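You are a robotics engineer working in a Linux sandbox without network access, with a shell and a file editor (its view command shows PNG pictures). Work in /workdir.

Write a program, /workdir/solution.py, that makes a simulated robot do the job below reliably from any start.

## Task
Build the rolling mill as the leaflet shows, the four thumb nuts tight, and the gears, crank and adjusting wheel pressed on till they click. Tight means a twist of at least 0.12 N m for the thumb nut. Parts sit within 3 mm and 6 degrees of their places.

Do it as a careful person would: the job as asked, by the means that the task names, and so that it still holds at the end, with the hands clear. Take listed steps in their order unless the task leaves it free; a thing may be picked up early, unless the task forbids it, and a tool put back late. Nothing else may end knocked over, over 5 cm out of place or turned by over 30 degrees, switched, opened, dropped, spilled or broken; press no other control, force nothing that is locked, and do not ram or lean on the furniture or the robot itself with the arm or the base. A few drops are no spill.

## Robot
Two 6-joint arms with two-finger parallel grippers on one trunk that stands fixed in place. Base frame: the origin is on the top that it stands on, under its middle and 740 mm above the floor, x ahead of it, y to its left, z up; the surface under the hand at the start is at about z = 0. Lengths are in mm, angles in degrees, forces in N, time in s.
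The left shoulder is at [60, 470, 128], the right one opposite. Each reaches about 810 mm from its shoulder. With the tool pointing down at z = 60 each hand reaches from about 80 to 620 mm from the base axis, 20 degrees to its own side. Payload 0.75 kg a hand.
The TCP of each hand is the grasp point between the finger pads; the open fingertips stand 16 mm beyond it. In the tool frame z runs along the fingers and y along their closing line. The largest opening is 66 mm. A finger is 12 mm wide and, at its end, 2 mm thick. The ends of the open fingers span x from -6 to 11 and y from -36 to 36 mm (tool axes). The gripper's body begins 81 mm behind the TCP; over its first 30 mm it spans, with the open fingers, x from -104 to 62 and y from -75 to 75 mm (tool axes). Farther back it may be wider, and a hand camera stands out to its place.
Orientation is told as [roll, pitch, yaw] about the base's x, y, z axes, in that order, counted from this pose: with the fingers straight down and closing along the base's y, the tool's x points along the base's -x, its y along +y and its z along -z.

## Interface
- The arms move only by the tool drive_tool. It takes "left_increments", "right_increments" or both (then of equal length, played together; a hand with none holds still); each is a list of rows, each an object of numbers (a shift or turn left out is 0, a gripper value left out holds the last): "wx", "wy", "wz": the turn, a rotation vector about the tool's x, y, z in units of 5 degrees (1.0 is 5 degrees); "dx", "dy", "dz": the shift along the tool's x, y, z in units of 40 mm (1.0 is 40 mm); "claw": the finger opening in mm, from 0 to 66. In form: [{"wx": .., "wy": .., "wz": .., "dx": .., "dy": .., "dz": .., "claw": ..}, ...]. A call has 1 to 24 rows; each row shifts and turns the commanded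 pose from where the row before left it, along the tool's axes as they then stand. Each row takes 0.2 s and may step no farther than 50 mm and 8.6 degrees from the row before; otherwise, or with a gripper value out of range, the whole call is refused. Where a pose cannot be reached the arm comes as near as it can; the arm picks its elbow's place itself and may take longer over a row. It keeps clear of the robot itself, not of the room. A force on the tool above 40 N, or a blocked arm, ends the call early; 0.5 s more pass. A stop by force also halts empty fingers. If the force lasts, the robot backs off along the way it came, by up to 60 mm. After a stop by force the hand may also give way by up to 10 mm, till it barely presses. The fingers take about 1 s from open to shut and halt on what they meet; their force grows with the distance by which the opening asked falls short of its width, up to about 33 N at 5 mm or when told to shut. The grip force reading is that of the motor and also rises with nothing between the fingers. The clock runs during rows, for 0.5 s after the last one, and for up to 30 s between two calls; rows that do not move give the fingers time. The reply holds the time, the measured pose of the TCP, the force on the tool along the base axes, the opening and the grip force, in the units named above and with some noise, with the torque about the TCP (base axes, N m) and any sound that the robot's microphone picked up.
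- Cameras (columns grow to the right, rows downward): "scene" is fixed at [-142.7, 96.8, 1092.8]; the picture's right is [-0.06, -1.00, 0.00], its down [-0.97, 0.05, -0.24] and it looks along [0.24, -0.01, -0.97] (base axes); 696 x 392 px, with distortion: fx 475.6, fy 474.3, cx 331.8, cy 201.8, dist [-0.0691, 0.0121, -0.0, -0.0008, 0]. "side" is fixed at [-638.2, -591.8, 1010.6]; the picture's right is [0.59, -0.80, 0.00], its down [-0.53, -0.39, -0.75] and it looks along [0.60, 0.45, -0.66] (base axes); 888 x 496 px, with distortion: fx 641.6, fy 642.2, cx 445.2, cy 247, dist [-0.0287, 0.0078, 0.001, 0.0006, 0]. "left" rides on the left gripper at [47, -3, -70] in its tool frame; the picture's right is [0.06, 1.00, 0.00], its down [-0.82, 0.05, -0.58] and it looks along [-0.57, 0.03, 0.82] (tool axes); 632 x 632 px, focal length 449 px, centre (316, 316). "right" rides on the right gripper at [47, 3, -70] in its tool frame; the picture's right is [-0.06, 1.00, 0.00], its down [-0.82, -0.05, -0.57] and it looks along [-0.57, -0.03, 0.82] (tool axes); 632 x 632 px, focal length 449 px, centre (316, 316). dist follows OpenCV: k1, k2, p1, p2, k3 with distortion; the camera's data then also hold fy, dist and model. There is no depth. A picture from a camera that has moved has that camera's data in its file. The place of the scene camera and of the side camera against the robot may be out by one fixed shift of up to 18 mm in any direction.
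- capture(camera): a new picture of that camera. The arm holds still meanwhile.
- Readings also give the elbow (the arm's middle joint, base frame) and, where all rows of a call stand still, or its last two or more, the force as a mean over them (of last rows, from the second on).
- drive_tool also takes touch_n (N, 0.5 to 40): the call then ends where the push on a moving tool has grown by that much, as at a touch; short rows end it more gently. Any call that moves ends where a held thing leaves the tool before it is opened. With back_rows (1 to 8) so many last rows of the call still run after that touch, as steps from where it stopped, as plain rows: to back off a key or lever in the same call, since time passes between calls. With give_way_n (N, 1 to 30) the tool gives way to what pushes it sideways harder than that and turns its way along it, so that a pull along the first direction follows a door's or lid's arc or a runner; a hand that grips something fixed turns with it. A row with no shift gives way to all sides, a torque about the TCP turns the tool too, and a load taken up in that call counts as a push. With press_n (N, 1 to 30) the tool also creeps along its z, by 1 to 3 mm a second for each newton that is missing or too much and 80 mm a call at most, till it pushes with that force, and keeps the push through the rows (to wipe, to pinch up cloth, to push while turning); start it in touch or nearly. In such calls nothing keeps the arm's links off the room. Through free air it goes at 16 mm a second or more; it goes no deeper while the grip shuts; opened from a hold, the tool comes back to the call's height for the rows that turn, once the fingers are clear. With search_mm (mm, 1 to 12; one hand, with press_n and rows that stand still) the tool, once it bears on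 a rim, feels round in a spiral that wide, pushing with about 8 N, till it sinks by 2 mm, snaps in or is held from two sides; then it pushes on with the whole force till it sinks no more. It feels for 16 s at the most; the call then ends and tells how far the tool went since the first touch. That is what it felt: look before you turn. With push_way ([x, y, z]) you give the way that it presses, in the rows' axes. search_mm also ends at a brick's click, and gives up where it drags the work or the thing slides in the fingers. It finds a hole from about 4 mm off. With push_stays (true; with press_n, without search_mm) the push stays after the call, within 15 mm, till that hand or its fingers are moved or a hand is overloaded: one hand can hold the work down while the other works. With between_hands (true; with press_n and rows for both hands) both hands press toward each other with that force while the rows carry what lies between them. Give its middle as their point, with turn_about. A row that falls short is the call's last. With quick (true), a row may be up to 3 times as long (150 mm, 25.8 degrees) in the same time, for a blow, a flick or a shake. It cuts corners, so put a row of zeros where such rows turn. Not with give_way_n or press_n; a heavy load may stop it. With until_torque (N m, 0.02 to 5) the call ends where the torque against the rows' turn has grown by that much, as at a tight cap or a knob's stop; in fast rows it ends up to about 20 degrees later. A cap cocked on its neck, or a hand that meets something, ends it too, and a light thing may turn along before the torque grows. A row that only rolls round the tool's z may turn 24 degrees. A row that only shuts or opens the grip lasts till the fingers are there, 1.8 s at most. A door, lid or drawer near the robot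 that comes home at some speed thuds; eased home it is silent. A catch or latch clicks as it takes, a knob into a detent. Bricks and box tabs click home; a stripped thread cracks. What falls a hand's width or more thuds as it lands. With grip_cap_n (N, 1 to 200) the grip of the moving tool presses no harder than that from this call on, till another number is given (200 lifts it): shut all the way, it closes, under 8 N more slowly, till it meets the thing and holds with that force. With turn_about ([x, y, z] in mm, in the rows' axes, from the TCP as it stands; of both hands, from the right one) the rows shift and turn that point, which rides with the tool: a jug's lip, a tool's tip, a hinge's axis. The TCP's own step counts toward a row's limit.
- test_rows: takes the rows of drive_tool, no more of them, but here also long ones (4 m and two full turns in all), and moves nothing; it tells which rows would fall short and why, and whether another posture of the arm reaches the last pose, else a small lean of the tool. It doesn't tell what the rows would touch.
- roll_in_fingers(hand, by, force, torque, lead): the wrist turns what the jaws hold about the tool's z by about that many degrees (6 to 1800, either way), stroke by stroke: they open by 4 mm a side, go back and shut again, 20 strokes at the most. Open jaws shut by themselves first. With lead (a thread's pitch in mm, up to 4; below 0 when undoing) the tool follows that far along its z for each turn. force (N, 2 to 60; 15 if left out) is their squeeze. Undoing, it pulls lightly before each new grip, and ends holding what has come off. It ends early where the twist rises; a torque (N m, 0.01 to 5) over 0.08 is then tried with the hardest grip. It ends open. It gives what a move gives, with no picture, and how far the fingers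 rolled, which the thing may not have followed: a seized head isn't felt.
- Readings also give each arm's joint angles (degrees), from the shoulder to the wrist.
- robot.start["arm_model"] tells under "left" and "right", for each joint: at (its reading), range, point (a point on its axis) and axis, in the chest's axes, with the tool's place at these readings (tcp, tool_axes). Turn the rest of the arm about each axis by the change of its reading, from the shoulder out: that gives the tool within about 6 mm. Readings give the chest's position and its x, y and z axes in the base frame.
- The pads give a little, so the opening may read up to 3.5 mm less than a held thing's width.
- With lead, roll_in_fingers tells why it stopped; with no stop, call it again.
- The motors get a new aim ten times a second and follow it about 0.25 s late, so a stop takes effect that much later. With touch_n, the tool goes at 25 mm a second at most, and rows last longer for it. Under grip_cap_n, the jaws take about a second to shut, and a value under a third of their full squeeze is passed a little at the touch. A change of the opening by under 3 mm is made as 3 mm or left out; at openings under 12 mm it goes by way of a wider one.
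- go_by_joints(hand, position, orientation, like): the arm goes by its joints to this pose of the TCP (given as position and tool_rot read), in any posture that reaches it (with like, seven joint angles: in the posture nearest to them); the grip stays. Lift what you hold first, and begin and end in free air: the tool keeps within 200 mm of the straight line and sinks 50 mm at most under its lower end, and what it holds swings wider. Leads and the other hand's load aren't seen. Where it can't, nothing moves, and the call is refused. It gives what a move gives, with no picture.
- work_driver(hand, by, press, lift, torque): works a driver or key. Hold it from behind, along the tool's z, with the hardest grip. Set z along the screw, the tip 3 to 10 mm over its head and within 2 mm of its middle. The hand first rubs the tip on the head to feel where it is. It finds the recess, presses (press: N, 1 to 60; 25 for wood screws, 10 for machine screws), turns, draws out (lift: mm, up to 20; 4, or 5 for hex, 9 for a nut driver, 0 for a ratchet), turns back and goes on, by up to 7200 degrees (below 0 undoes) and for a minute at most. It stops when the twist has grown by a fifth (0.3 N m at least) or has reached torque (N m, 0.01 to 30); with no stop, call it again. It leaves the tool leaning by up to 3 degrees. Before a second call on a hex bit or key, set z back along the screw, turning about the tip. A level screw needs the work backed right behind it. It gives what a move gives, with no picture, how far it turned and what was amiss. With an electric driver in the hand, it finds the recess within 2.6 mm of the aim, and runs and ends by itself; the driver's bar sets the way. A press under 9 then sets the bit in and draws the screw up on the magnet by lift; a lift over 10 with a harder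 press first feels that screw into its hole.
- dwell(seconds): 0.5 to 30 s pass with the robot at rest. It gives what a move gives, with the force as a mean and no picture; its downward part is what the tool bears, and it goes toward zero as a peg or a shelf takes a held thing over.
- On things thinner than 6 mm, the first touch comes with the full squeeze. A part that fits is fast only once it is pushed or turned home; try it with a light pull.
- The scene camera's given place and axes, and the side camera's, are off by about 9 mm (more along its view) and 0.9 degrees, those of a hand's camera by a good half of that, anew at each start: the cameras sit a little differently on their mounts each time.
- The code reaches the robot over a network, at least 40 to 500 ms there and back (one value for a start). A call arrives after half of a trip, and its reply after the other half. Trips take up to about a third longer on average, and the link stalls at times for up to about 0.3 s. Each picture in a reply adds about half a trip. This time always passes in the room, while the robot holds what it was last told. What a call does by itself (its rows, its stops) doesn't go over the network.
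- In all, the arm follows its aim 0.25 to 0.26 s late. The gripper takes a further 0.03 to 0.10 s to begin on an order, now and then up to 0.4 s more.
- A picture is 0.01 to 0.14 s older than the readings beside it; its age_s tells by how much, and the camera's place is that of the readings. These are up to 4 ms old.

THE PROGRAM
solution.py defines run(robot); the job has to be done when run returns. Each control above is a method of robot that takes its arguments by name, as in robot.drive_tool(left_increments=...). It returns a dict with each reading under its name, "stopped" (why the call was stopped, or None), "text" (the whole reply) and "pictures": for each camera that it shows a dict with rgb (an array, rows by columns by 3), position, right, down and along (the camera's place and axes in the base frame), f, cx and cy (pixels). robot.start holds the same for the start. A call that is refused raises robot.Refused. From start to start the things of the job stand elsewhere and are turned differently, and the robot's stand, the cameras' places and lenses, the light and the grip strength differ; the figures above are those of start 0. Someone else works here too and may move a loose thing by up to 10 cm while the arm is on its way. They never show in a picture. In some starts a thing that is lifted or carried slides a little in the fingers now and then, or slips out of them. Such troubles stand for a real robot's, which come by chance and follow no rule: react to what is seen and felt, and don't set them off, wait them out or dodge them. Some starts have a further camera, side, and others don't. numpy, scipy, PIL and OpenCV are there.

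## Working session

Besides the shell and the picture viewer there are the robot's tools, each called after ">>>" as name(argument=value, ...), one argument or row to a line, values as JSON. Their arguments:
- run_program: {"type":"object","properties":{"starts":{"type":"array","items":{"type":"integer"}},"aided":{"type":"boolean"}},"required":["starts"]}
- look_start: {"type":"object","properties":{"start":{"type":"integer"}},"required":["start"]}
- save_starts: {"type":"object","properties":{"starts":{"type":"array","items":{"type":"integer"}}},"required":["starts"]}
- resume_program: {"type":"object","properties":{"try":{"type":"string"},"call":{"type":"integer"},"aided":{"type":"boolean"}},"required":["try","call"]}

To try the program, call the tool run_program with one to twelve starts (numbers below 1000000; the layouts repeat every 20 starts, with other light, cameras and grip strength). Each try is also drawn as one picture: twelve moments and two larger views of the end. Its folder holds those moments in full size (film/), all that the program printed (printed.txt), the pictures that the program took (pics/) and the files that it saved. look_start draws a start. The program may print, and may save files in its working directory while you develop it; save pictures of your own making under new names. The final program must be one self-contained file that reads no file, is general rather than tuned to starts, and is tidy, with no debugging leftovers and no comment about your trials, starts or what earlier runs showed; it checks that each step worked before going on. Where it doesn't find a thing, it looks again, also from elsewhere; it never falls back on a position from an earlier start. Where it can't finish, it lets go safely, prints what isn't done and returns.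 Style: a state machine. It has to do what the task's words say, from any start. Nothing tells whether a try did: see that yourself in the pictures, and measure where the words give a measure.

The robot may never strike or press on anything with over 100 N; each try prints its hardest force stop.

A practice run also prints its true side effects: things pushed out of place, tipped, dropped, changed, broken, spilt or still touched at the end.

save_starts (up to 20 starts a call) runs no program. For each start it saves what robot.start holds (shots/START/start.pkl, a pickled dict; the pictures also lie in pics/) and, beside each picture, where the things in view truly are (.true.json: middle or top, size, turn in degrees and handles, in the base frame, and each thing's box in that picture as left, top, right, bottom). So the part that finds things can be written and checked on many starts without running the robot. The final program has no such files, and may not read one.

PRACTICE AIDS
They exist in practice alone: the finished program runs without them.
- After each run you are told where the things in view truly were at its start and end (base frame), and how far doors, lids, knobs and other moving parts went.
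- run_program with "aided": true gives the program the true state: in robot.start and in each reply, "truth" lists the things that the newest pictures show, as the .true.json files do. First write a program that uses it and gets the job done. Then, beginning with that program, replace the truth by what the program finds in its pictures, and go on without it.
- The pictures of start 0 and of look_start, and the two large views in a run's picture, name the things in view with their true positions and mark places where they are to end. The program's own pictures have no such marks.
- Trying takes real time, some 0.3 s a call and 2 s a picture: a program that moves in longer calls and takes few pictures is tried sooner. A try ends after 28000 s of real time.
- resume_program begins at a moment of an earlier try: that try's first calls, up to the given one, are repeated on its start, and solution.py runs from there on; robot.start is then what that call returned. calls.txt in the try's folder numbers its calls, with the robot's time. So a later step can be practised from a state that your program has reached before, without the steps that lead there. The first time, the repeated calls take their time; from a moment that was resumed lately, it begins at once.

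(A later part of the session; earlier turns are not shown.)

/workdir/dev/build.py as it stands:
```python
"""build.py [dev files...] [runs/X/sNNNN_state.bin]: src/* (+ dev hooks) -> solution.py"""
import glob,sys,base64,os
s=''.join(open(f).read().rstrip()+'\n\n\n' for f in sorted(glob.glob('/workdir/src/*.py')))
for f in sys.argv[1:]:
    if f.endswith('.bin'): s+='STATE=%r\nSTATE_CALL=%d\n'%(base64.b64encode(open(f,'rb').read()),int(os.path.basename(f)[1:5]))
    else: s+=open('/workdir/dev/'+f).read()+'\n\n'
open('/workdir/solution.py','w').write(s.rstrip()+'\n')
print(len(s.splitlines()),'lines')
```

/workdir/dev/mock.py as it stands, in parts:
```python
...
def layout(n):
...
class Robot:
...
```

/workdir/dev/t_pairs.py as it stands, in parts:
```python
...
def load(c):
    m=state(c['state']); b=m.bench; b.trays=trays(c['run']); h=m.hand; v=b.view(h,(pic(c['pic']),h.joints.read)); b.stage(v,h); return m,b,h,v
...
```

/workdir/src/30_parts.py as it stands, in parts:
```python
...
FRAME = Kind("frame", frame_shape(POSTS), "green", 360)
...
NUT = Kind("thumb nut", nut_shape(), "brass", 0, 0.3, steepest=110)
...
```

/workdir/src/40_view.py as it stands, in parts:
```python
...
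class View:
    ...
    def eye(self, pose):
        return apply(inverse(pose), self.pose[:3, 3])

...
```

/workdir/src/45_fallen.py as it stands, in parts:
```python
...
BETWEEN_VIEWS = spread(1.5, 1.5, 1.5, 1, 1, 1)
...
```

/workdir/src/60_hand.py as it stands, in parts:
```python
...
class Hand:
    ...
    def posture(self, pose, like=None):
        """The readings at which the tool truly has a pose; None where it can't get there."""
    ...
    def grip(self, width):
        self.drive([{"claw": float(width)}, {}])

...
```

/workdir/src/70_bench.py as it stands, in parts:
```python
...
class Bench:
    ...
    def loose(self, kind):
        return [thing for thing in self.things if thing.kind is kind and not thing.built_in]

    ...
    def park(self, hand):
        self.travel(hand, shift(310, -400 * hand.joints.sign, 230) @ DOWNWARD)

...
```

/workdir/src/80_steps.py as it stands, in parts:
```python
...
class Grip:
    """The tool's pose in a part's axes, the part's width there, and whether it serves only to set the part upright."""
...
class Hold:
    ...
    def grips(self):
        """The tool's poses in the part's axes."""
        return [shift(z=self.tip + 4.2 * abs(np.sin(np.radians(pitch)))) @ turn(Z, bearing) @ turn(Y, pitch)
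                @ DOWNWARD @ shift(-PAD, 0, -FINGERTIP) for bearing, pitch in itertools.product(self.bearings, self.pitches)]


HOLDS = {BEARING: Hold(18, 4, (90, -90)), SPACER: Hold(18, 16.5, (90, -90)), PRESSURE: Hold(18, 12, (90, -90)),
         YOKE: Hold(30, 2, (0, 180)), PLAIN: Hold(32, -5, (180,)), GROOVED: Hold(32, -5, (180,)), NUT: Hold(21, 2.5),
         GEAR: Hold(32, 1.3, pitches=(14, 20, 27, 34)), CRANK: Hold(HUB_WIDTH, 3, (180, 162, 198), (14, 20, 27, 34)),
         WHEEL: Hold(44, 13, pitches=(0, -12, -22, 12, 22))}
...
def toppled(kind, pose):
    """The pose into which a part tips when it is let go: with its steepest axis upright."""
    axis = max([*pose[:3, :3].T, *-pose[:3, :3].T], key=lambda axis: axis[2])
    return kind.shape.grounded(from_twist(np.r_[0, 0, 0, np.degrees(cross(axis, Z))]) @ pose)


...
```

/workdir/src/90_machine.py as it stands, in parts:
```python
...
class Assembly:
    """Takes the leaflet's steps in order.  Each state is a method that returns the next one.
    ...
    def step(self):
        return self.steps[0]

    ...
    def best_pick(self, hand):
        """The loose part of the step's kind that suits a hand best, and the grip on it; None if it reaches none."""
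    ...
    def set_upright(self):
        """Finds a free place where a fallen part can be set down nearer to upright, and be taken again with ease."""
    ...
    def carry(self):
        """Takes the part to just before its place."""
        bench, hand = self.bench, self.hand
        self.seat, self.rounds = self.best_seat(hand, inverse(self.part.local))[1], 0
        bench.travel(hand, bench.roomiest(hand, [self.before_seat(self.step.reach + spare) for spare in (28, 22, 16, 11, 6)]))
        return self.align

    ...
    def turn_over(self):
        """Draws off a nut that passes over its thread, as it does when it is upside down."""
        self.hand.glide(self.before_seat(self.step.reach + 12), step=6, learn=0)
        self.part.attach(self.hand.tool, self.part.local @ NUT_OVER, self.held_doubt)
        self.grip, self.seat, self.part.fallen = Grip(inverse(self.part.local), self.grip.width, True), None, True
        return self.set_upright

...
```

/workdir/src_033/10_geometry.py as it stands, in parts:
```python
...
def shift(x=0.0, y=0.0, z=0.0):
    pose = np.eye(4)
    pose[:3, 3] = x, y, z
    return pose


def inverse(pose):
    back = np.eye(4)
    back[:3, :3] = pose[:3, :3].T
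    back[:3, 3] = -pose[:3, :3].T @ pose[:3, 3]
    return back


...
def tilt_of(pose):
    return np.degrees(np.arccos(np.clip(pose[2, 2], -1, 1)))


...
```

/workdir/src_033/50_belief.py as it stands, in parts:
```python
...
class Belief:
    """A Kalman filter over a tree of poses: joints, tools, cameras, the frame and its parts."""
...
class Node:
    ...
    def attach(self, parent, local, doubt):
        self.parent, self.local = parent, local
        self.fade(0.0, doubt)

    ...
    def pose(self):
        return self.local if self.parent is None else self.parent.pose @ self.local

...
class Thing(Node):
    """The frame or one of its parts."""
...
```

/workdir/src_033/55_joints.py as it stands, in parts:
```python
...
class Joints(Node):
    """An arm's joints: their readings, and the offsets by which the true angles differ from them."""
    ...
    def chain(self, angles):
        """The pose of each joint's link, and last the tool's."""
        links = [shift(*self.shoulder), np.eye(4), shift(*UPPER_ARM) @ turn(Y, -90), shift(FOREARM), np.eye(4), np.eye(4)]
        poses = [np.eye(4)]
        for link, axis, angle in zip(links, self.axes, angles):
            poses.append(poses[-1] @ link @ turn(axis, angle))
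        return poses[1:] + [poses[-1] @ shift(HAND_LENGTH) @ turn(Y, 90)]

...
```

```bash
cd /workdir; sed -n 271,510p src/90_machine.py; cat dev/hooks.py dev/x_run.py
```

```text
        self.seat, self.rounds = self.best_seat(hand, inverse(self.part.local))[1], 0
        bench.travel(hand, bench.roomiest(hand, [self.before_seat(self.step.reach + spare) for spare in (28, 22, 16, 11, 6)]))
        return self.align

    def align(self):
        """Lines the part up as it advances to just before its guide."""
        hand, stroke = self.hand, self.step.stroke
        for tries_left in (3, 2, 1, 0):
            for gaps in ((78, 56, 36, 22, 16, 12), (9, 6, 3.5, 1.2)):
                self.watch()
                hand.creep([self.before_seat(stroke + gap) for gap in gaps if stroke + gap < self.off_seat()[2] - 1])
            if np.hypot(*self.off_seat()[:2]) < 1.1 or not tries_left:
                return self.insert
            hand.glide(self.before_seat(stroke + 20), step=8, learn=0)

    def insert(self):
        """Slides the part along its guide to its seat."""
        hand, step = self.hand, self.step
        hand.feed(self.before_seat(step.stroke - 6 if step.manner == "screw" else step.early), self.way)
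        if step.manner == "press" and hand.clicked:
            return self.press
        self.watch()
        if step.manner == "screw" and self.off_seat()[2] < step.stroke - 3.5:
            return self.turn_over
        depth, state = {"screw": (step.stroke + 2, self.screw), "press": (5, self.press)}.get(
            step.manner, (step.early + 4, self.release))
        if self.off_seat()[2] < depth:
            return self.shift_grip if step.kind is GEAR else state
        if step.manner == "press" and self.rounds < 3:
            return self.wriggle
        raise Setback(f"the {step.kind.name} is held up on its way in")

    def turn_over(self):
        """Draws off a nut that passes over its thread, as it does when it is upside down."""
        self.hand.glide(self.before_seat(self.step.reach + 12), step=6, learn=0)
        self.part.attach(self.hand.tool, self.part.local @ NUT_OVER, self.held_doubt)
        self.grip, self.seat, self.part.fallen = Grip(inverse(self.part.local), self.grip.width, True), None, True
        return self.set_upright

    def wriggle(self):
        """Frees a part that sticks on its shaft: pushes straight, then leans to each side in turn."""
        height, self.rounds = self.off_seat()[2], self.rounds + 1
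        for force in ((0, 0, -2), (0, 0, -4), (2, 0, -5), (-2, 0, -5), (0, 2, -5), (0, -2, -5)):
            self.lean(force)
            if self.hand.clicked or self.off_seat()[2] < height - 2.5:
                self.lean((0, 0, 0))
                return self.insert
        self.hand.relax()
        raise Setback(f"the {self.step.kind.name} sticks on its shaft")

    def shift_grip(self):
        """Moves the fingertips from a gear's rim to its face, where they neither slip nor meet the blocks."""
        hand, height = self.hand, self.off_seat()[2]
        hand.relax()
        hand.grip(HOLDS[GEAR].width + 8)
        self.part.local = self.part.local @ shift(z=HOLDS[GEAR].tip - GEAR_FACE)
        hand.glide(self.before_seat(height + 19), step=6, learn=0)
        hand.creep([self.before_seat(height + gap) for gap in (14, 10, 6.5, 3.5)])
        hand.grip(HUB_WIDTH + 2.5)
        hand.feed(self.before_seat(0), self.way)
        return self.press

    def press(self):
        """Pushes harder and harder till the part clicks home, but not on once the mill gives way."""
        hand = self.hand
        for force in range(2, 40, 2):
            off = self.off_seat()
            if hand.clicked or -hand.felt @ self.way > HARDEST_PUSH or off[2] < -4.5 or np.hypot(*off[:2]) > 9:
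                break
            self.lean((0, 0, -force))
        hand.relax()
        self.fast = hand.clicked
        if not self.fast:
            raise Setback(f"the {self.part.kind.name} does not click")
        return self.release

    def screw(self):
        """Leaves the nut to its thread."""
        self.hand.bear(1.5 * self.way)
        self.part.attach(self.bench.frame, self.seat @ shift(z=self.off_seat()[2]), SEATED_DOUBT)
        self.hand.held = None
        return self.stroke

    def stroke(self):
        """Turns the nut till the wrist is at its end or the nut binds; slowly where it may."""
        hand, self.rounds = self.hand, self.rounds + 1
        if self.rounds > 16:
            self.rounds = 0
            raise Setback("the thumb nut does not come tight")
        pace = 8 if self.off_seat()[2] < 2.4 else 24
        self.bound = "torque" in (hand.roll(self.sweep(hand)[1] - hand.rolled, pace, until_torque=BINDING) or "")
        return self.lift

    def lift(self):
        """Opens the fingers and takes them up off the nut."""
        hand = self.hand
        hand.grip(HOLDS[NUT].width + 12)
        hand.rest()
        hand.glide(raised(hand.tool.pose, 16), learn=0)
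        hand.tool.fade(0.7, 0.5 * SLACK_DOUBT)
        return self.regrip

    def regrip(self):
        """Rolls the hand back above the nut, sees how far that has got, and takes it again."""
        bench, hand = self.bench, self.hand
        bench.travel(hand, self.before_nut(22), claw=HOLDS[NUT].width + 12)
        view = bench.view(hand)
        self.part.fade(1.0, spread(0.1, 0.1, 1.5, 0.1, 0.1, 0))
        bench.sight_mill(view, hand)
        if not bench.sight(view, hand, self.part, 9 * SEATED_DOUBT) or np.hypot(*self.off_seat()[:2]) > 3:
            return self.check
        hand.creep([self.before_nut(height) for height in (15, 8, 3.5, 0)])
        hand.grip(0)
        if not self.gripped:
            raise Setback("the thumb nut is not between the fingers")
        return self.tighten if self.bound else self.stroke

    def tighten(self):
        """Twists a nut that has bound as hard as the pads can, which they do only as they climb a ridge of it."""
        hand, proofs = self.hand, 0
        for _ in range(14):
            hand.roll(4.5, 2)
            proofs += hand.twist > TIGHT
            self.fast = proofs > 1 and self.off_seat()[2] < 3
            if self.fast:
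                return self.release
        return self.stroke

    def release(self):
        """Lets go of the part, and backs the fingers off along its guide."""
        hand, part, step = self.hand, self.part, self.step
        height = self.off_seat()[2]
        if hand.held:
            if step.manner != "press":
                hand.relax()
            stays = step.manner in ("screw", "press") and not self.fast
            part.attach(self.bench.frame, self.seat @ shift(z=height * stays), SEATED_DOUBT)
        hand.held, part.fallen = None, False
        hand.grip(HOLDS[part.kind].width + 10)
        hand.glide(shift(*-max(step.reach + 8 - height, 20) * self.way) @ hand.tool.pose)
        hand.tool.fade(0.7, 0.5 * SLACK_DOUBT)
        return self.check

    def check(self):
        """Sees that the part sits in its place; a click or a tight twist counts for more than a poor picture."""
        part, manner = self.part, self.step.manner
        self.hand.grip(66)
        seen = self.bench.inspect(self.hand, part, 9 * SEATED_DOUBT) and self.off_seat()[2] > -6
        off, (across, along) = self.off_seat(), LEEWAY[manner]
        placed = seen and np.hypot(*off[:2]) < across and abs(off[2]) < along
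        if self.fast:
            if not placed:
                part.attach(self.bench.frame, self.seat, SEATED_DOUBT)
        elif not seen:
            raise self.lost("is not seen in its place")
        elif not placed or manner in ("screw", "press"):
            raise Setback(f"the {part.kind.name} is not home")
        part.built_in, self.setbacks, self.tried = manner != "rest", 0, []
        self.steps.pop(0)
        return self.choose

    def finish(self):
        self.bench.park(self.hand)
        print("The rolling mill is built.")

    # -------- states: setbacks

    def recover(self):
        """Backs the hand off; then goes on with the part that it still holds, or sees where that has got to."""
        bench, hand, part = self.bench, self.hand, self.part
        hand.rest()
        if hand.held and self.guided:
            self.fast = self.step.manner == "press" and hand.clicked
            if self.fast or not self.gripped:
                return self.release
        if hand.held and not self.gripped:
            hand.held = None
            bench.forget(part)
        if hand.held is None and hand.width < 60:
            hand.grip(min(max(hand.width, 22) + 10, 66))
        if hand.held and self.guided:
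            hand.glide(self.before_seat(self.step.reach + 12), step=6, learn=0)
        elif hand.tool.pose[2, 3] < 220:
            hand.glide(shift(*25 * (-hand.tool.pose[:3, 2])) @ hand.tool.pose)
        if not self.surveyed:
            return self.survey
        unsure = bench.frame_moved
        if unsure:
            bench.calibrate(hand)
        if hand.held and self.grip.righting:
            return self.set_upright
        if hand.held:
            return self.carry if self.setbacks % 3 else self.put_down
        if self.guided and self.step.manner == "screw" and not self.fast:
            return self.regrip
        return self.check if self.guided and (unsure or self.fast) else self.search

    def put_down(self):
        """Sets the held part on its new place, or back where it came from."""
        hand, part, up = self.hand, self.part, self.lift_way
        place = self.origin @ inverse(part.local)
        self.bench.travel(hand, shift(*36 * up) @ place)
        hand.creep([shift(*height * up) @ place for height in (24, 14)])
        hand.feed(shift(*-2 * up) @ place, -up)
        hand.relax()
        hand.grip(min(hand.width + 12, 66))
        hand.held = None
        part.attach(None, self.origin, RESTING_DOUBT)
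        if part.fallen:
            self.bench.forget(part)
        hand.glide(shift(*40 * up) @ place)
        return self.search

    def give_up(self):
        """Lets go safely, takes the hand clear, and tells what is left to do."""
        hand = self.hand
        hand.rest()
        with contextlib.suppress(Setback, self.robot.Refused):
            if hand.held and self.gripped:
                if self.guided:
                    hand.glide(self.before_seat(self.step.reach + 12), step=6, learn=0)
                self.put_down()
        with contextlib.suppress(Setback, self.robot.Refused):
            hand.grip(min(hand.width + 12, 66))
            hand.glide(hand.tool.pose @ shift(z=-25))
            self.bench.park(hand)
        left = [step.kind.name for step in self.steps if step.manner != "rest"]
        print("Not done: " + ", ".join(left) if left else "The rolling mill is built, but the arm is not parked.")


def run(robot):
    assembly = Assembly(robot)
    assembly.run(assembly.survey)
# ======== dev hooks
import time, pickle, traceback, os
cv2.setNumThreads(1); np.set_printoptions(precision=2,suppress=True,linewidth=200)
LOG=open('log.txt','w'); T0=time.time(); DBG=dict(n=0,view=None,truth=None,calls=0,items=[],shots=[])
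def log(*a):
    print('[%4d %4.0f]'%(DBG['calls'],time.time()-T0),*a,file=LOG,flush=True)
class Spy:
    def __init__(s,r): s._r=r; s.start=r.start; s.Refused=r.Refused; DBG['truth']=r.start.get('truth')
    def __getattr__(s,n):
        f=getattr(s._r,n)
        def g(**k):
            DBG['calls']+=1
            r=f(**k)
            if r.get('truth'): DBG['truth']=r['truth']
            extra=[l for l in r['text'].splitlines() if not l.startswith(('t:','left_','right_','chest','left joints','right joints','truth'))]
            if extra and n!='capture': log('  <%s>'%n,' | '.join(extra)[:400])
            DBG['last']=r
            return r
        return g
def flush_view():
    v=DBG['view']
    if v is None: return
    im=cv2.resize((255*(v.rgb/255.)**.7).astype(np.uint8),None,fx=1.5,fy=1.5,interpolation=cv2.INTER_CUBIC)
    for c in cv2.findContours(v.blind,cv2.RETR_LIST,cv2.CHAIN_APPROX_SIMPLE)[0]: cv2.polylines(im,[(c*1.5).astype(np.int32)],True,(0,80,255),1)
    for px,t in DBG['items']:
        for u,k in zip(px,t):
            q=(u+.5)*1.5-.5; cv2.circle(im,(int(q[0]*8),int(q[1]*8)),5,(0,255,0) if k>.5 else (255,0,255),-1,cv2.LINE_8,3)
    cv2.imwrite('v%04d.jpg'%v.call,im[::-1,::-1,::-1],[1,88]); DBG['items']=[]; DBG['view']=None
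def mark(v,shape,pose):
    P,A,rows=v.visible(shape,pose)
    if len(P):
        px,n,_,_=v.linearise(pose,P,A); DBG['items'].append((px,v.match(px,n,shape.table[rows,13],.8)[1]))
def wrap(cls,name):
    def deco(fn):
        old=getattr(cls,name); setattr(cls,name,lambda *a,**k: fn(old,*a,**k)); return fn
    return deco
@wrap(Hand,'view')
def _(old,self,*a):
    flush_view(); v=old(self,*a); v.call=DBG['calls']; DBG['view']=v; return v
@wrap(View,'locate')
def _(old,self,shape,prior,doubt):
    f=old(self,shape,prior,doubt); DBG.setdefault('fits',[]).append((f,prior)); return f
@wrap(Bench,'sight')
def _(old,self,view,hand,thing,*a,**k):
    DBG['fits']=[]; r=old(self,view,hand,thing,*a,**k); fs=DBG['fits']; (f,prior),more=fs[0],''
    if len(fs)>1:
        more='alt %.2f'%fs[1][0].score
        if fs[1][0].seen>100 and fs[1][0].score>max(f.score+2.6/np.sqrt(fs[1][0].seen),thing.kind.least-.1): more='STRAYED (narrow %.2f)'%f.score; f=fs[1][0]
    if r is not None: mark(view,thing.kind.shape,f.pose); log('   sight',hand.side[0],thing.kind.name,r,'%.2f %4.0f'%(f.score,f.seen),to_twist(inverse(prior)@f.pose),more)
    return r
@wrap(Bench,'place')
def _(old,self,hand,t,fit,*a,**k):
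    mark(DBG['view'],t.kind.shape,fit.pose); old(self,hand,t,fit,*a,**k)
    log('   admit',t.kind.name,'%.2f %4.0f'%(fit.score,fit.seen),t.pose[:3,3],'%.1f'%heading(t.pose))
@wrap(Hand,'roll')
def _(old,self,*a,**k):
    r=old(self,*a,**k); m=DBG['m']
    log('   roll claw 0 -> %.0f'%self.rolled,'T %.2f'%self.twist,'w',self.width,'F',self.felt,'tips',tips(m),'nut %.1f'%m.off_seat()[2],'t',DBG['last']['t']); return r
def tips(m): return apply(inverse(m.bench.frame.pose@m.seat)@m.hand.tool.pose,np.array([PAD,0,FINGERTIP])).round(1)
@wrap(Hand,'bear')
def _(old,self,f,*a):
    old(self,f,*a); m=DBG['m']; log('   bear %.0f'%np.linalg.norm(f),'F',self.felt,m.off_seat() if m.seat is not None else '')
@wrap(Hand,'creep')
def _(old,self,goals,*a,**k):
    r=old(self,goals,*a,**k)
    if goals:
        w=np.eye(4) if self.held is None else self.held.local
        log('   creep',self.side[0],len(goals),'off',to_twist(inverse(goals[-1]@w)@self.tool.pose@w).round(1))
    return r
@wrap(Bench,'travel')
def _(old,self,hand,goal,*a,**k):
    r=old(self,hand,goal,*a,**k); log('   travel',hand.side[0],goal[:3,3],'off',to_twist(inverse(goal)@hand.tool.pose),'q',hand.joints.read.round(0)); return r
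def dev_run(robot,main):
    try: main(Spy(robot))
    except Exception:
        log(traceback.format_exc()); print(traceback.format_exc()[-900:])
    finally: flush_view(); print('real %.0f s, %d calls'%(time.time()-T0,DBG['calls']))
@wrap(Hand,'drive')
def _(old,self,*a,**k):
    try: return old(self,*a,**k)
    finally:
        r=DBG['last']; ARM.append((DBG['calls'],self.side,DBG.get('state'),self.held.kind.name if self.held else None,self.wanted+self.lead+self.slack-self.sag(self.wanted),self.joints.read,np.sign(self.slack),self.wanted,r.get(self.side+'_wrist_force'),r.get(self.side+'_wrist_torque'),self.lead))
        if DBG.get('feeding'): log('     feed lag',to_twist(inverse(self.pose_at(self.wanted)@self.held.local)@self.tool.pose@self.held.local).round(1) if self.held else '','dq',(self.wanted-self.joints.read).round(1),'F',r.get(self.side+'_wrist_force'))
ARM=[]
@wrap(Hand,'feed')
def _(old,self,goal,*a,**k):
    DBG['feeding']=1
    try: r=old(self,goal,*a,**k)
    finally: DBG['feeding']=0
    return r
@wrap(Hand,'grip')
def _(old,self,w):
    old(self,w); m=DBG['m']; log('   grip',w,'->',self.width,DBG['last'].get(self.side+'_gripper_force'),tips(m) if DBG.get('state') in('lift','regrip') else '')
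import io, sys, types, base64, zlib
def _shared():
    d={n:v for n,v in globals().items() if isinstance(v,(Kind,type))}
    return d
def save_state(m,name):
    ids={id(v):n for n,v in _shared().items() if isinstance(v,Kind)}
    objs=[]; index={}
    class P(pickle.Pickler):
        def persistent_id(s,o):
            if id(o) in ids: return ('g',ids[id(o)])
            if isinstance(o,Shape): return ('tray',[k for k in TRAY_RIMS if TRAY_RIMS[k] is o][0].name)
            if isinstance(o,Grip): return ('grip',o.pose,o.width,o.righting)
            if isinstance(o,Spy): return ('robot',)
            if isinstance(o,(Assembly,Bench,Belief,Node,Hand,Step)):
                if id(o) not in index: index[id(o)]=len(objs); objs.append(o)
                return ('o',index[id(o)],type(o).__name__)
    blobs=[]; index[id(m)]=0; objs.append(m)
    while len(blobs)<len(objs):
        f=io.BytesIO(); P(f).dump({k:v for k,v in vars(objs[len(blobs)]).items() if k not in('fixtures',)}); blobs.append(f.getvalue())
    open('s%04d_%s.bin'%(DBG['calls'],name),'wb').write(zlib.compress(pickle.dumps((name,blobs))))
def load_state(robot,data):
    name,blobs=pickle.loads(zlib.decompress(base64.b64decode(data))); fresh=Assembly(robot); objs={0:fresh}
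    class U(pickle.Unpickler):
        def persistent_load(s,p):
            if p[0]=='g': return globals()[p[1]]
            if p[0]=='tray': return [s for k,s in TRAY_RIMS.items() if k.name==p[1]][0]
            if p[0]=='grip': return Grip(*p[1:])
            if p[0]=='robot': return robot
            if p[1] not in objs: c=globals()[p[2]]; objs[p[1]]=c.__new__(c)
            return objs[p[1]]
    like={Assembly:dict(vars(fresh),surveyed=True),Bench:dict(vars(fresh.bench)),Hand:dict(vars(fresh.bench.hands['left']),adrift=False,mounted=True),Thing:dict(vars(Thing(Belief(),NUT)))}
    for i,b in enumerate(blobs):
        d=U(io.BytesIO(b)).load(); vars(objs[i]).update({**like.get(type(objs[i]),{}),**d})
    if isinstance(fresh.grip,np.ndarray): fresh.grip=Grip(fresh.grip,HOLDS[fresh.part.kind].width if fresh.part else 0)
    new=leaflet(); rest=[s for s in fresh.steps if s.manner=='rest']; n=len(fresh.steps)-len(rest)
    fresh.steps=[handover(s.side) for s in rest]+new[len(new)-n:]
    return fresh,getattr(fresh,name)
STATES='survey search choose reach grasp set_upright carry align insert turn_over wriggle shift_grip press screw stroke lift regrip tighten release check finish recover put_down give_up'.split()
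def _state(name):
    old=getattr(Assembly,name)
    def f(m):
        DBG['state']=name; extra=''
        if name in('choose','carry','align','insert','screw','press','recover','search','reach'): save_state(m,name)
        if m.part is not None and m.part.parent is m.hand.tool: extra='inhand %s'%to_twist(m.part.local@m.grip.pose)
        if m.part is not None and m.seat is not None and name in('insert','screw','press','release','choose'): extra+=' off seat %s'%m.off_seat()
        if name not in('stroke','lift','regrip'): log('==',name,m.step.kind.name if m.steps else '',extra)
        try: return old(m)
        except Exception as e:
            log('SETBACK',name,m.step.kind.name if m.steps else '',repr(e))
            if DBG.get('halt') and DBG['halt'](m): print('halted',name,e); return None
            raise
    f.__name__=name; setattr(Assembly,name,f)
for _n in STATES: _state(_n)
def machine(robot,prepare=None):
    if 'STATE' in globals(): m,st=load_state(robot,STATE); DBG['calls']=STATE_CALL
    else: m=Assembly(robot); st=m.survey
    DBG['m']=m
    if prepare: st=prepare(m) or st
    try: m.run(st)
    finally: pickle.dump(ARM,open('arm.pkl','wb'))
def _centre(kind,pose):
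    return apply(pose,{YOKE:16*Z,PLAIN:14.7*X,GROOVED:6.3*X,NUT:7*Z,GEAR:7*Z,BEARING:10*Z,PRESSURE:10.5*Z,SPACER:16.5*Z}.get(kind,0*Z))
def versus(kind,pose):
    c=_centre(kind,pose); ts=[t for t in DBG['truth'] or [] if t['name']==kind.name]
    s='at %s tilt %.0f head %.0f'%(c.round(0),tilt_of(pose),heading(pose))
    if ts:
        t=min(ts,key=lambda t:np.linalg.norm(c-t['centre'])); s+=' TRUE off %s tilt %s'%((c-t['centre']).round(0),t.get('tilt'))
    return s
_agree=agree
def agree(views,kind,pose):
    fs=_agree(views,kind,pose)
    if fs: DBG['agreed'].append(fs)
    return fs
@wrap(Bench,'examine')
def _(old,self,first,hand,kind,guess):
    log('  examine',kind.name,versus(kind,guess)); DBG['agreed']=[]; n=len(self.things); old(self,first,hand,kind,guess)
    ranked=sorted(DBG['agreed'],key=lambda fs:-sum(f.merit for f in fs))
    for p in distinct(kind,[fs[-1].pose for fs in ranked],3,3):
        fs=[fs for fs in ranked if fs[-1].pose is p][0]
        log('   hyp m%.0f'%sum(f.merit for f in fs),' '.join('%.2f/%.0f'%(f.score,f.seen) for f in fs),versus(kind,p))
    if ranked and DBG['view'] is not None: mark(DBG['view'],kind.shape,ranked[0][-1].pose)
    log('  EXAMINED',kind.name,'admitted' if len(self.things)>n else 'refused')
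@wrap(Bench,'forget')
def _(old,self,t):
    if t in self.things: log('  forget',t.kind.name,t.pose[:3,3])
    old(self,t)
@wrap(Bench,'find_trays')
def _(old,self,v):
    n=len(self.trays); old(self,v)
    if len(self.trays)>n: log('   tray found')
@wrap(Assembly,'best_pick')
def _(old,m,hand):
    r=old(m,hand)
    if r and r[0].fallen:
        p,g=r; T=p.pose@g.pose
        log('  PICK',p.kind.name,'righting' if g.righting else 'normal','w',g.width,'lean %.0f cam %.2f'%(180-tilt_of(T),T[2,0]),'risk %.0f'%m.risk(hand,p,g),'awk %.0f'%m.awkwardness(hand,[T],g.width+14,p),'rest tilt %.0f'%tilt_of(best_rest(p.kind,g.pose)[1]) if g.righting else '')
    return r
def run(robot): dev_run(robot,machine)
```

```bash
cd /workdir; export OMP_NUM_THREADS=1; cat dev/t_plan.py; cat dev/mock.py | head -80; (time python3 dev/mock.py 0 5 13) 2>&1 | tail -30
```

```text
exec(open('/workdir/dev/t_pairs.py').read().rsplit("if __name__",1)[0])
log=print
cs=cases(); pairs=[(a,b) for a,b in zip(cs,cs[1:]) if a['run']==b['run'] and a['kind']==b['kind'] and b['call']-a['call']<6]
for c,c2 in pairs:
    if '%s_%d'%(c['run'][-2:],c['call']) not in sys.argv: continue
    m,b,h,v=load(c); kind=m.part.kind; v.mute(); DBG['truth']=c['truth']
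    fit=refine(v,kind,rummage(v,kind,b.last_lost,150,60))[0]
    p=Thing(b.belief,kind); p.attach(None,tidied(kind,fit.pose),BETWEEN_VIEWS); p.fallen=True; b.things.append(p)
    m.steps=[s for s in leaflet() if s.kind is kind and s.side==h.side][:1]; m.tried=[]
    for n in range(3):
        print(versus(kind,p.pose)); t0=time.time(); m.part,m.grip=m.best_pick(h); print('  %.1fs'%(time.time()-t0))
        if not m.grip.righting or m.part is not p: break
        h.held=p; p.attach(h.tool,inverse(m.grip.pose),BETWEEN_VIEWS); m.set_upright(); T=m.origin@m.grip.pose
        print('  place',m.origin[:3,3],'lean %.0f'%(180-tilt_of(T)),'q',h.posture(T),'awk %.0f'%m.awkwardness(h,[raised(T,6),raised(T,42)],m.grip.width))
        h.held=None; o=m.origin; up=o[2,:3]; ax=np.argmax(np.abs(up)); tgt=np.sign(up[ax])*np.eye(3)[ax]
        if kind.period<180 and ax!=2: tgt=unit(up*[1,1,0])
        R_=np.eye(4); R_[:3,:3]=Rotation.align_vectors([up],[tgt])[0].as_matrix()
        p.attach(None,shift(*o[:2,3])@kind.shape.grounded(o@R_),BETWEEN_VIEWS)
"""dry run on a kinematic mock: reach, clearance and code errors on all layouts"""
import glob,json,sys,time
exec(''.join(open(f).read()+'\n\n' for f in sorted(glob.glob('/workdir/src/*.py'))))
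np.set_printoptions(precision=1,suppress=True,linewidth=200)
import pickle
DBG={'last':{'t':0,'left_wrist_force':0,'right_wrist_force':0}}
def log(*a): pass
NAMES={k.name:k for k in STOCK}
def layout(n):
    seen={}
    for f in sorted(glob.glob(f'/workdir/shots/{n}/pics/*.true.json')):
        for t in json.load(open(f))['things']: seen[(t['name'],tuple(t['centre']))]=t
    out=[]; gears=[]
    for t in seen.values():
        x,y,_=t['centre']
        if t['name']=='mill frame': out.append((FRAME,shift(x,y,0)@turn(Z,t['yaw'])))
        else:
            k=NAMES[t['name']]; yaw=t['yaw']
            if k in(PLAIN,GROOVED): yaw=(yaw%90)-180 if (yaw%90)>45 else (yaw%90)-90; T=shift(x,y,22)@turn(Z,yaw)@shift(-15 if k is PLAIN else -6)
            else: T=shift(x,y,6)@turn(Z,yaw)
            out.append((k,T))
            if k is GEAR: gears.append(T)
    g=max(gears,key=lambda T:T[1,3]); ref=inverse(shift(154.1,-167.4,6)@turn(Z,-96.5))
    out+=[(CRANK,g@ref@shift(91.1,-174.5,6)@turn(Z,-96.5)),(WHEEL,g@ref@shift(134.5,-304.3,6))]
    return out
class Robot:
    Refused=type('Refused',(Exception,),{})
    def __init__(s,n): s.start=pickle.load(open(f'/workdir/shots/{n}/start.pkl','rb')); s.n=0
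    def reply(s,text=''):
        s.n+=1; r={'stopped':None,'text':text+'heard: click'}
        for side,h in s.m.bench.hands.items():
            q=h.wanted; T=h.joints.place(q)
            r[side+'_joint angles']=np.insert(q,2,0); r[side+'_position']=T[:3,3]; r[side+'_tool_rot']=Rotation.from_matrix((T@DOWNWARD)[:3,:3]).as_euler('xyz',degrees=True)
            r[side+'_wrist_force']=r[side+'_wrist_torque']=[0,0,0]; r[side+'_grip_width']=s.w.get(side,66)
        return r
    w={}
    def drive_tool(s,**k):
        for side in('left','right'):
            for row in k.get(side+'_increments',[]):
                if 'claw' in row: s.w[side]=row['claw'] or HOLDS[s.m.part.kind].width
        return s.reply()
    def dwell(s,**k): return s.reply()
    def go_by_joints(s,**k): return s.reply()
    def roll_in_fingers(s,**k): return s.reply('the twist rose tight')
Bench.view=lambda s,h,shot=None:None
Hand.photo=lambda s:(None,None)
Bench.sight=lambda s,*a,**k:True
old_route=Bench.route
def route(s,hand,goal,claw=None):
    p=old_route(s,hand,goal,claw); c=s.clearances(hand,p,hand.hull()); e=s.clearances(hand,[hand.wanted,p[-1]],hand.hull()).min(0)
    short=np.minimum(e-1,MARGIN)-c.min(0)
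    if c.min()<7: NOTES.append('route %s %s col%d gap %.0f (ends %.0f)'%(M.state,M.step.kind.name[:6] if M.steps else '',c.min(0).argmin(),c.min(),e[c.min(0).argmin()]))
    return p
Bench.route=route
if __name__=='__main__':
  verbose='-v' in sys.argv
  for n in [int(a) for a in sys.argv[1:] if a!='-v'] or range(20):
    r=Robot(n); M=r.m=Assembly(r); b=M.bench; NOTES=[]; t0=time.time(); M.state='park'
    for k,T in layout(n): b.things.append(Thing(b.belief,k)); b.things[-1].local=T
    b.frame=[t for t in b.things if t.kind is FRAME][0]
    for h in b.hands.values(): b.park(h)
    M.hand=b.hands['left']; st=M.choose; minq3=180
    while st:
        M.state=st.__name__; h=M.hand; minq3=min(minq3,h.wanted[2])
        if M.state in('grasp','release','screw'):
            c=b.clearances(h,[h.wanted],h.hull(HOLDS[M.part.kind].width+(14 if M.state=='grasp' else 10))[:len(BODY)+36],M.part)[0]
            c[1]+=6
            if verbose: print(' ',M.state,M.step.kind.name,h.side,'q',h.wanted.round(0),'gap %.1f col %d'%(c.min(),c.argmin()),'body %.0f'%b.clearances(h,[h.wanted],BODY)[0].min())
            elif c.min()<(-2.5 if M.state=='release' else 2) or c[2:5].min()<7: NOTES.append('%s %s gap %.1f col%d'%(M.state,M.step.kind.name[:6],c.min(),c.argmin()))
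        if M.state=='grasp' and M.part.kind in(GEAR,CRANK,WHEEL): NOTES.append('%s%.0f'%(M.part.kind.name[0],np.degrees(np.arccos(-M.grip.pose[2,2]))))
        if M.state=='insert' and M.step.manner=='press' and M.part.kind is not WHEEL: NOTES.append('q45 %.0f %.0f'%tuple(h.wanted[3:5]))
        if M.state=='insert' and M.part.kind.period==180: NOTES.append('y%.0f'%abs(heading(M.seat)))
        if M.state=='stroke':
            sw=tuple(map(int,M.sweep(h)))
            if sw!=(-160,160) or h.rolled>-100: NOTES.append('sweep %s from %.0f'%(sw,h.rolled))
            M.part.local=M.seat; M.fast=True; st=M.release
        if M.state=='insert' and M.step.manner=='screw': h.glide(M.before_seat(7)); st=M.screw
        try: st=st()
        except Setback as e: NOTES.append('SETBACK %s %s %s'%(M.state,M.step.kind.name,e)); break
    print(n,b.frame.pose[:2,3],'%.0f'%heading(b.frame.pose),'calls',r.n,'q3 %.0f'%minq3,'%.0fs'%(time.time()-t0),NOTES,flush=True)
The rolling mill is built.
0 [129.  60.] -80 calls 541 q3 23 20s ['y0', 'route reach bottom col0 gap 2 (ends 2)', 'y0', 'y0', 'y0', 'y0', 'y0', 'y0', 'sweep (-160, 40) from -139', 'sweep (-60, 160) from -46', 'g14', 'q45 -44 -57', 'g14', 'q45 -29 -51', 'c14', 'q45 -44 -57', 'a12']
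The rolling mill is built.
5 [154.  26.] -107 calls 536 q3 43 28s ['y0', 'y0', 'y0', 'y0', 'y0', 'y0', 'y0', 'sweep (-60, 160) from -50', 'g14', 'q45 8 -59', 'g14', 'q45 -0 -52', 'c14', 'q45 7 -60', 'a0']
The rolling mill is built.
13 [202.  14.] -62 calls 536 q3 39 17s ['y0', 'y0', 'y0', 'y0', 'y0', 'y0', 'y0', 'g34', 'q45 82 49', 'g27', 'q45 86 55', 'grasp crank gap -0.4 col2', 'c27', 'route carry crank col4 gap 2 (ends 2)', 'q45 79 62', 'route reach adjust col4 gap 4 (ends 3)', 'a0']

real	1m5.957s
user	1m5.677s
sys	0m0.088s
```

```bash
cd /workdir; export OMP_NUM_THREADS=1; (python3 dev/mock.py 1 2 3 4 6 7 8 9 10 > /tmp/m1.txt 2>&1 &) ; python3 dev/mock.py 11 12 14 15 16 17 18 19 > /tmp/m2.txt 2>&1; sleep 15; cat /tmp/m1.txt /tmp/m2.txt | grep -v "is built" | sed "s/'y0', //g"
```

```text
1 [203.  16.] -117 calls 542 q3 42 20s ['g14', 'q45 28 -59', 'g14', 'q45 44 -56', 'c14', 'q45 28 -59', 'a0']
2 [174.  17.] -99 calls 541 q3 46 19s ['g20', 'q45 -26 -49', 'g14', 'q45 6 -52', 'c14', 'q45 -12 -59', 'a0']
3 [154.  36.] -103 calls 542 q3 36 21s ['route reach bottom col0 gap 4 (ends 4)', 'sweep (-80, 160) from -69', 'g14', 'q45 -2 -58', 'g14', 'q45 -11 -51', 'c14', 'q45 -3 -59', 'a0']
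4 [131.  22.] -70 calls 540 q3 47 20s ['sweep (-160, 40) from -150', 'sweep (-60, 160) from -43', 'g14', 'q45 -67 -64', 'g14', 'q45 -62 -58', 'c14', 'q45 -67 -64', 'a0']
6 [169.  -2.] -61 calls 550 q3 33 40s ['route reach bottom col0 gap 7 (ends 7)', 'g14', 'route carry gear col4 gap 4 (ends 33)', 'q45 -78 -71', 'g14', 'route carry gear col4 gap 4 (ends 41)', 'q45 -83 -69', 'c14', 'q45 -83 -71', 'a12']
7 [158.  34.] -65 calls 546 q3 37 25s ['g14', 'q45 -83 -69', 'g14', 'q45 -68 -62', 'c14', 'q45 -84 -70', 'a0']
11 [158.  21.] -69 calls 546 q3 45 15s ['sweep (-160, 60) from -147', 'g14', 'q45 -73 -66', 'g14', 'q45 -62 -60', 'c14', 'q45 -74 -66', 'a0']
12 [172.  46.] -116 calls 539 q3 22 16s ['route reach bottom col0 gap 2 (ends 2)', 'g14', 'q45 27 -57', 'g14', 'q45 29 -49', 'c20', 'q45 24 -47', 'a0']
14 [189.  14.] -68 calls 548 q3 42 16s ['g14', 'q45 -80 -68', 'g14', 'q45 -70 -63', 'c14', 'q45 -81 -68', 'a0']
15 [134.  11.] -88 calls 537 q3 47 16s ['route reach bottom col0 gap 6 (ends 6)', 'sweep (-160, 40) from -145', 'sweep (-60, 160) from -39', 'g14', 'q45 -30 -61', 'g14', 'q45 -13 -53', 'grasp crank gap 2.1 col2', 'c14', 'q45 -30 -61', 'a0']
16 [180.  -2.] -64 calls 544 q3 30 24s ['g14', 'route carry gear col4 gap 6 (ends 32)', 'q45 -76 -70', 'g14', 'q45 -76 -67', 'c14', 'q45 -86 -71', 'a12']
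17 [141.  29.] -95 calls 538 q3 43 20s ['route reach bottom col0 gap 4 (ends 4)', 'sweep (-60, 160) from -47', 'g14', 'q45 -12 -58', 'g14', 'q45 -29 -53', 'c14', 'q45 -12 -58', 'a0']
18 [202.  39.] -115 calls 538 q3 26 22s ['route reach bottom col0 gap -6 (ends -6)', 'g14', 'q45 16 -57', 'g14', 'q45 8 -50', 'c20', 'q45 12 -46', 'a0']
19 [187.  10.] -79 calls 548 q3 40 20s ['g14', 'q45 -68 -65', 'g14', 'q45 -50 -57', 'c14', 'q45 -63 -63', 'a0']
```

```bash
cd /workdir; export OMP_NUM_THREADS=1; cat > dev/t_flip.py <<'E'
import sys
src=open('/workdir/dev/mock.py').read().rsplit("if __name__",1)[0]; exec(src)
for n in map(int,sys.argv[1:]):
  for first in (9,11):
    r=Robot(n); M=r.m=Assembly(r); b=M.bench; NOTES=[]; M.state='park'
    for k,T in layout(n): b.things.append(Thing(b.belief,k)); b.things[-1].local=T
    b.frame=[t for t in b.things if t.kind is FRAME][0]
    for h in b.hands.values(): b.park(h)
    M.steps=M.steps[first:]; M.hand=h=b.hands[M.step.side]
    p=b.loose(NUT)[0]
    for q in b.loose(NUT)[1:]: b.things.remove(q)
    M.part=p; h.held=p; M.grip=Grip(HOLDS[NUT].grips()[0],21); p.attach(h.tool,inverse(M.grip.pose),BETWEEN_VIEWS); M.origin=np.eye(4)
    M.carry(); M.turn_over()
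    for k in range(4):
        t0=time.time(); M.set_upright(); T=M.origin@inverse(p.local)
        print(n,h.side,'place',M.origin[:3,3],'tilt %.0f'%tilt_of(M.origin),'lean %.0f'%(180-tilt_of(T)),'q',h.posture(T),'%.1fs'%(time.time()-t0))
        h.held=None; p.attach(None,shift(*M.origin[:2,3])@toppled(NUT,M.origin),BETWEEN_VIEWS); print('   lies tilt %.0f'%tilt_of(p.pose))
        M.part,M.grip=M.best_pick(h); print('   pick righting',M.grip.righting,'w',M.grip.width,'lean %.0f'%(180-tilt_of(p.pose@M.grip.pose)))
        M.tried.append(p.pose@M.grip.pose)
        if not M.grip.righting: break
        h.held=p; p.attach(h.tool,inverse(M.grip.pose),BETWEEN_VIEWS)
E
time python3 dev/t_flip.py 5 2>&1 | tail -40; time python3 dev/t_plan.py 69_67 2>&1 | tail
```

```text
5 left place [330.2 440.   14.3] tilt 178 lean 2 q [  6.1   1.1 132.7   0.3  48.2   5.9] 3.0s
   lies tilt 180
   pick righting True w 21 lean 36
5 left place [325.2 438.2  12.1] tilt 98 lean 46 q [ 32.2  -6.7 161.3  79.8 -35.3 -35.8] 2.7s
   lies tilt 90
   pick righting True w 21 lean 42
5 left place [329.8 439.9   0.4] tilt 2 lean 46 q [ 32.7  -5.5 161.7  78.3 -35.7 -33.4] 3.1s
   lies tilt 0
   pick righting False w 21 lean 0
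5 right place [ 330.2 -440.    14.3] tilt 178 lean 2 q [  6.1   1.1 132.7   0.3  48.2   5.9] 3.1s
   lies tilt 180
   pick righting True w 21 lean 36
5 right place [ 325.2 -438.2   12.1] tilt 98 lean 46 q [ 32.2  -6.7 161.3  79.8 -35.3 -35.8] 2.7s
   lies tilt 90
   pick righting True w 21 lean 42
5 right place [ 329.8 -439.9    0.4] tilt 2 lean 46 q [ 32.7  -5.5 161.7  78.3 -35.7 -33.4] 2.9s
   lies tilt 0
   pick righting False w 21 lean 0
at [158. 168.  18.] tilt 90 head 146 TRUE off [-5. -1.  3.] tilt 90
  PICK pressure block righting w 60 lean 30 cam 0.50 risk 0 awk 207 rest tilt 14
  0.6s
== set_upright pressure block inhand [0. 0. 0. 0. 0. 0.]
  place [327.76 439.18   2.15] lean 46 q [ 31.79  -7.24 162.11  82.03 -36.39 -36.9 ] awk 258
at [328. 439.  10.] tilt 0 head 20 TRUE off [165. 270.  -5.] tilt 90
  PICK pressure block normal w 18 lean 0 cam -0.00 risk 0 awk 112 
  0.7s
real	0m39.040s
user	0m38.319s
sys	0m0.068s

real	0m8.785s
user	0m8.602s
sys	0m0.060s
```

```bash
cd /workdir; cat /tmp/m1.txt | grep -v "is built" | sed "s/'y0', //g" | tail -3; python3 - <<'E'
import glob,pickle
exec(''.join(open(f).read()+'\n\n' for f in sorted(glob.glob('/workdir/src/*.py'))))
J=Joints(Belief(),-1)
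for f in sorted(glob.glob('runs/030_start*/arm.pkl')):
    A=pickle.load(open(f,'rb'))
    ys=[(J.chain(a[5])[2][1,3],a[2]) for a in A if a[1]=='left']
    print(f,max(ys))
E
```

```text
8 [173.   8.] -94 calls 540 q3 41 27s ['g14', 'q45 -34 -61', 'g14', 'q45 -42 -57', 'c14', 'q45 -26 -60', 'a0']
9 [188.  47.] -114 calls 539 q3 26 22s ['route reach bottom col0 gap 4 (ends 4)', 'g14', 'q45 26 -56', 'g14', 'q45 28 -47', 'c14', 'q45 26 -56', 'a12']
10 [153.  26.] -76 calls 543 q3 43 20s ['g14', 'q45 -66 -64', 'g14', 'q45 -47 -56', 'c14', 'q45 -60 -62', 'a0']
runs/030_start60/arm.pkl (np.float64(548.9050462583583), 'reach')
runs/030_start61/arm.pkl (np.float64(542.2456791029733), 'reach')
runs/030_start63/arm.pkl (np.float64(552.9191736460756), 'reach')
runs/030_start64/arm.pkl (np.float64(535.8896323611868), 'reach')
runs/030_start66/arm.pkl (np.float64(539.9196986208689), 'reach')
runs/030_start68/arm.pkl (np.float64(532.6024060713983), 'reach')
runs/030_start69/arm.pkl (np.float64(552.0902110568816), 'reach')
runs/030_start72/arm.pkl (np.float64(553.8012967574718), 'reach')
runs/030_start74/arm.pkl (np.float64(533.7142673694204), 'reach')
runs/030_start75/arm.pkl (np.float64(542.7014583253435), 'reach')
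runs/030_start77/arm.pkl (np.float64(545.6292276095216), 'reach')
runs/030_start78/arm.pkl (np.float64(556.4123494692304), 'reach')
```

```bash
cd /workdir; cp -r src src_035; python3 dev/build.py hooks.py x_run.py; python3 -c "
import ast;ast.parse(open('solution.py').read())"; df -h /workdir | tail -1
```

```text
2374 lines
/dev/vda        252G  7.7G   74G  10% /
```

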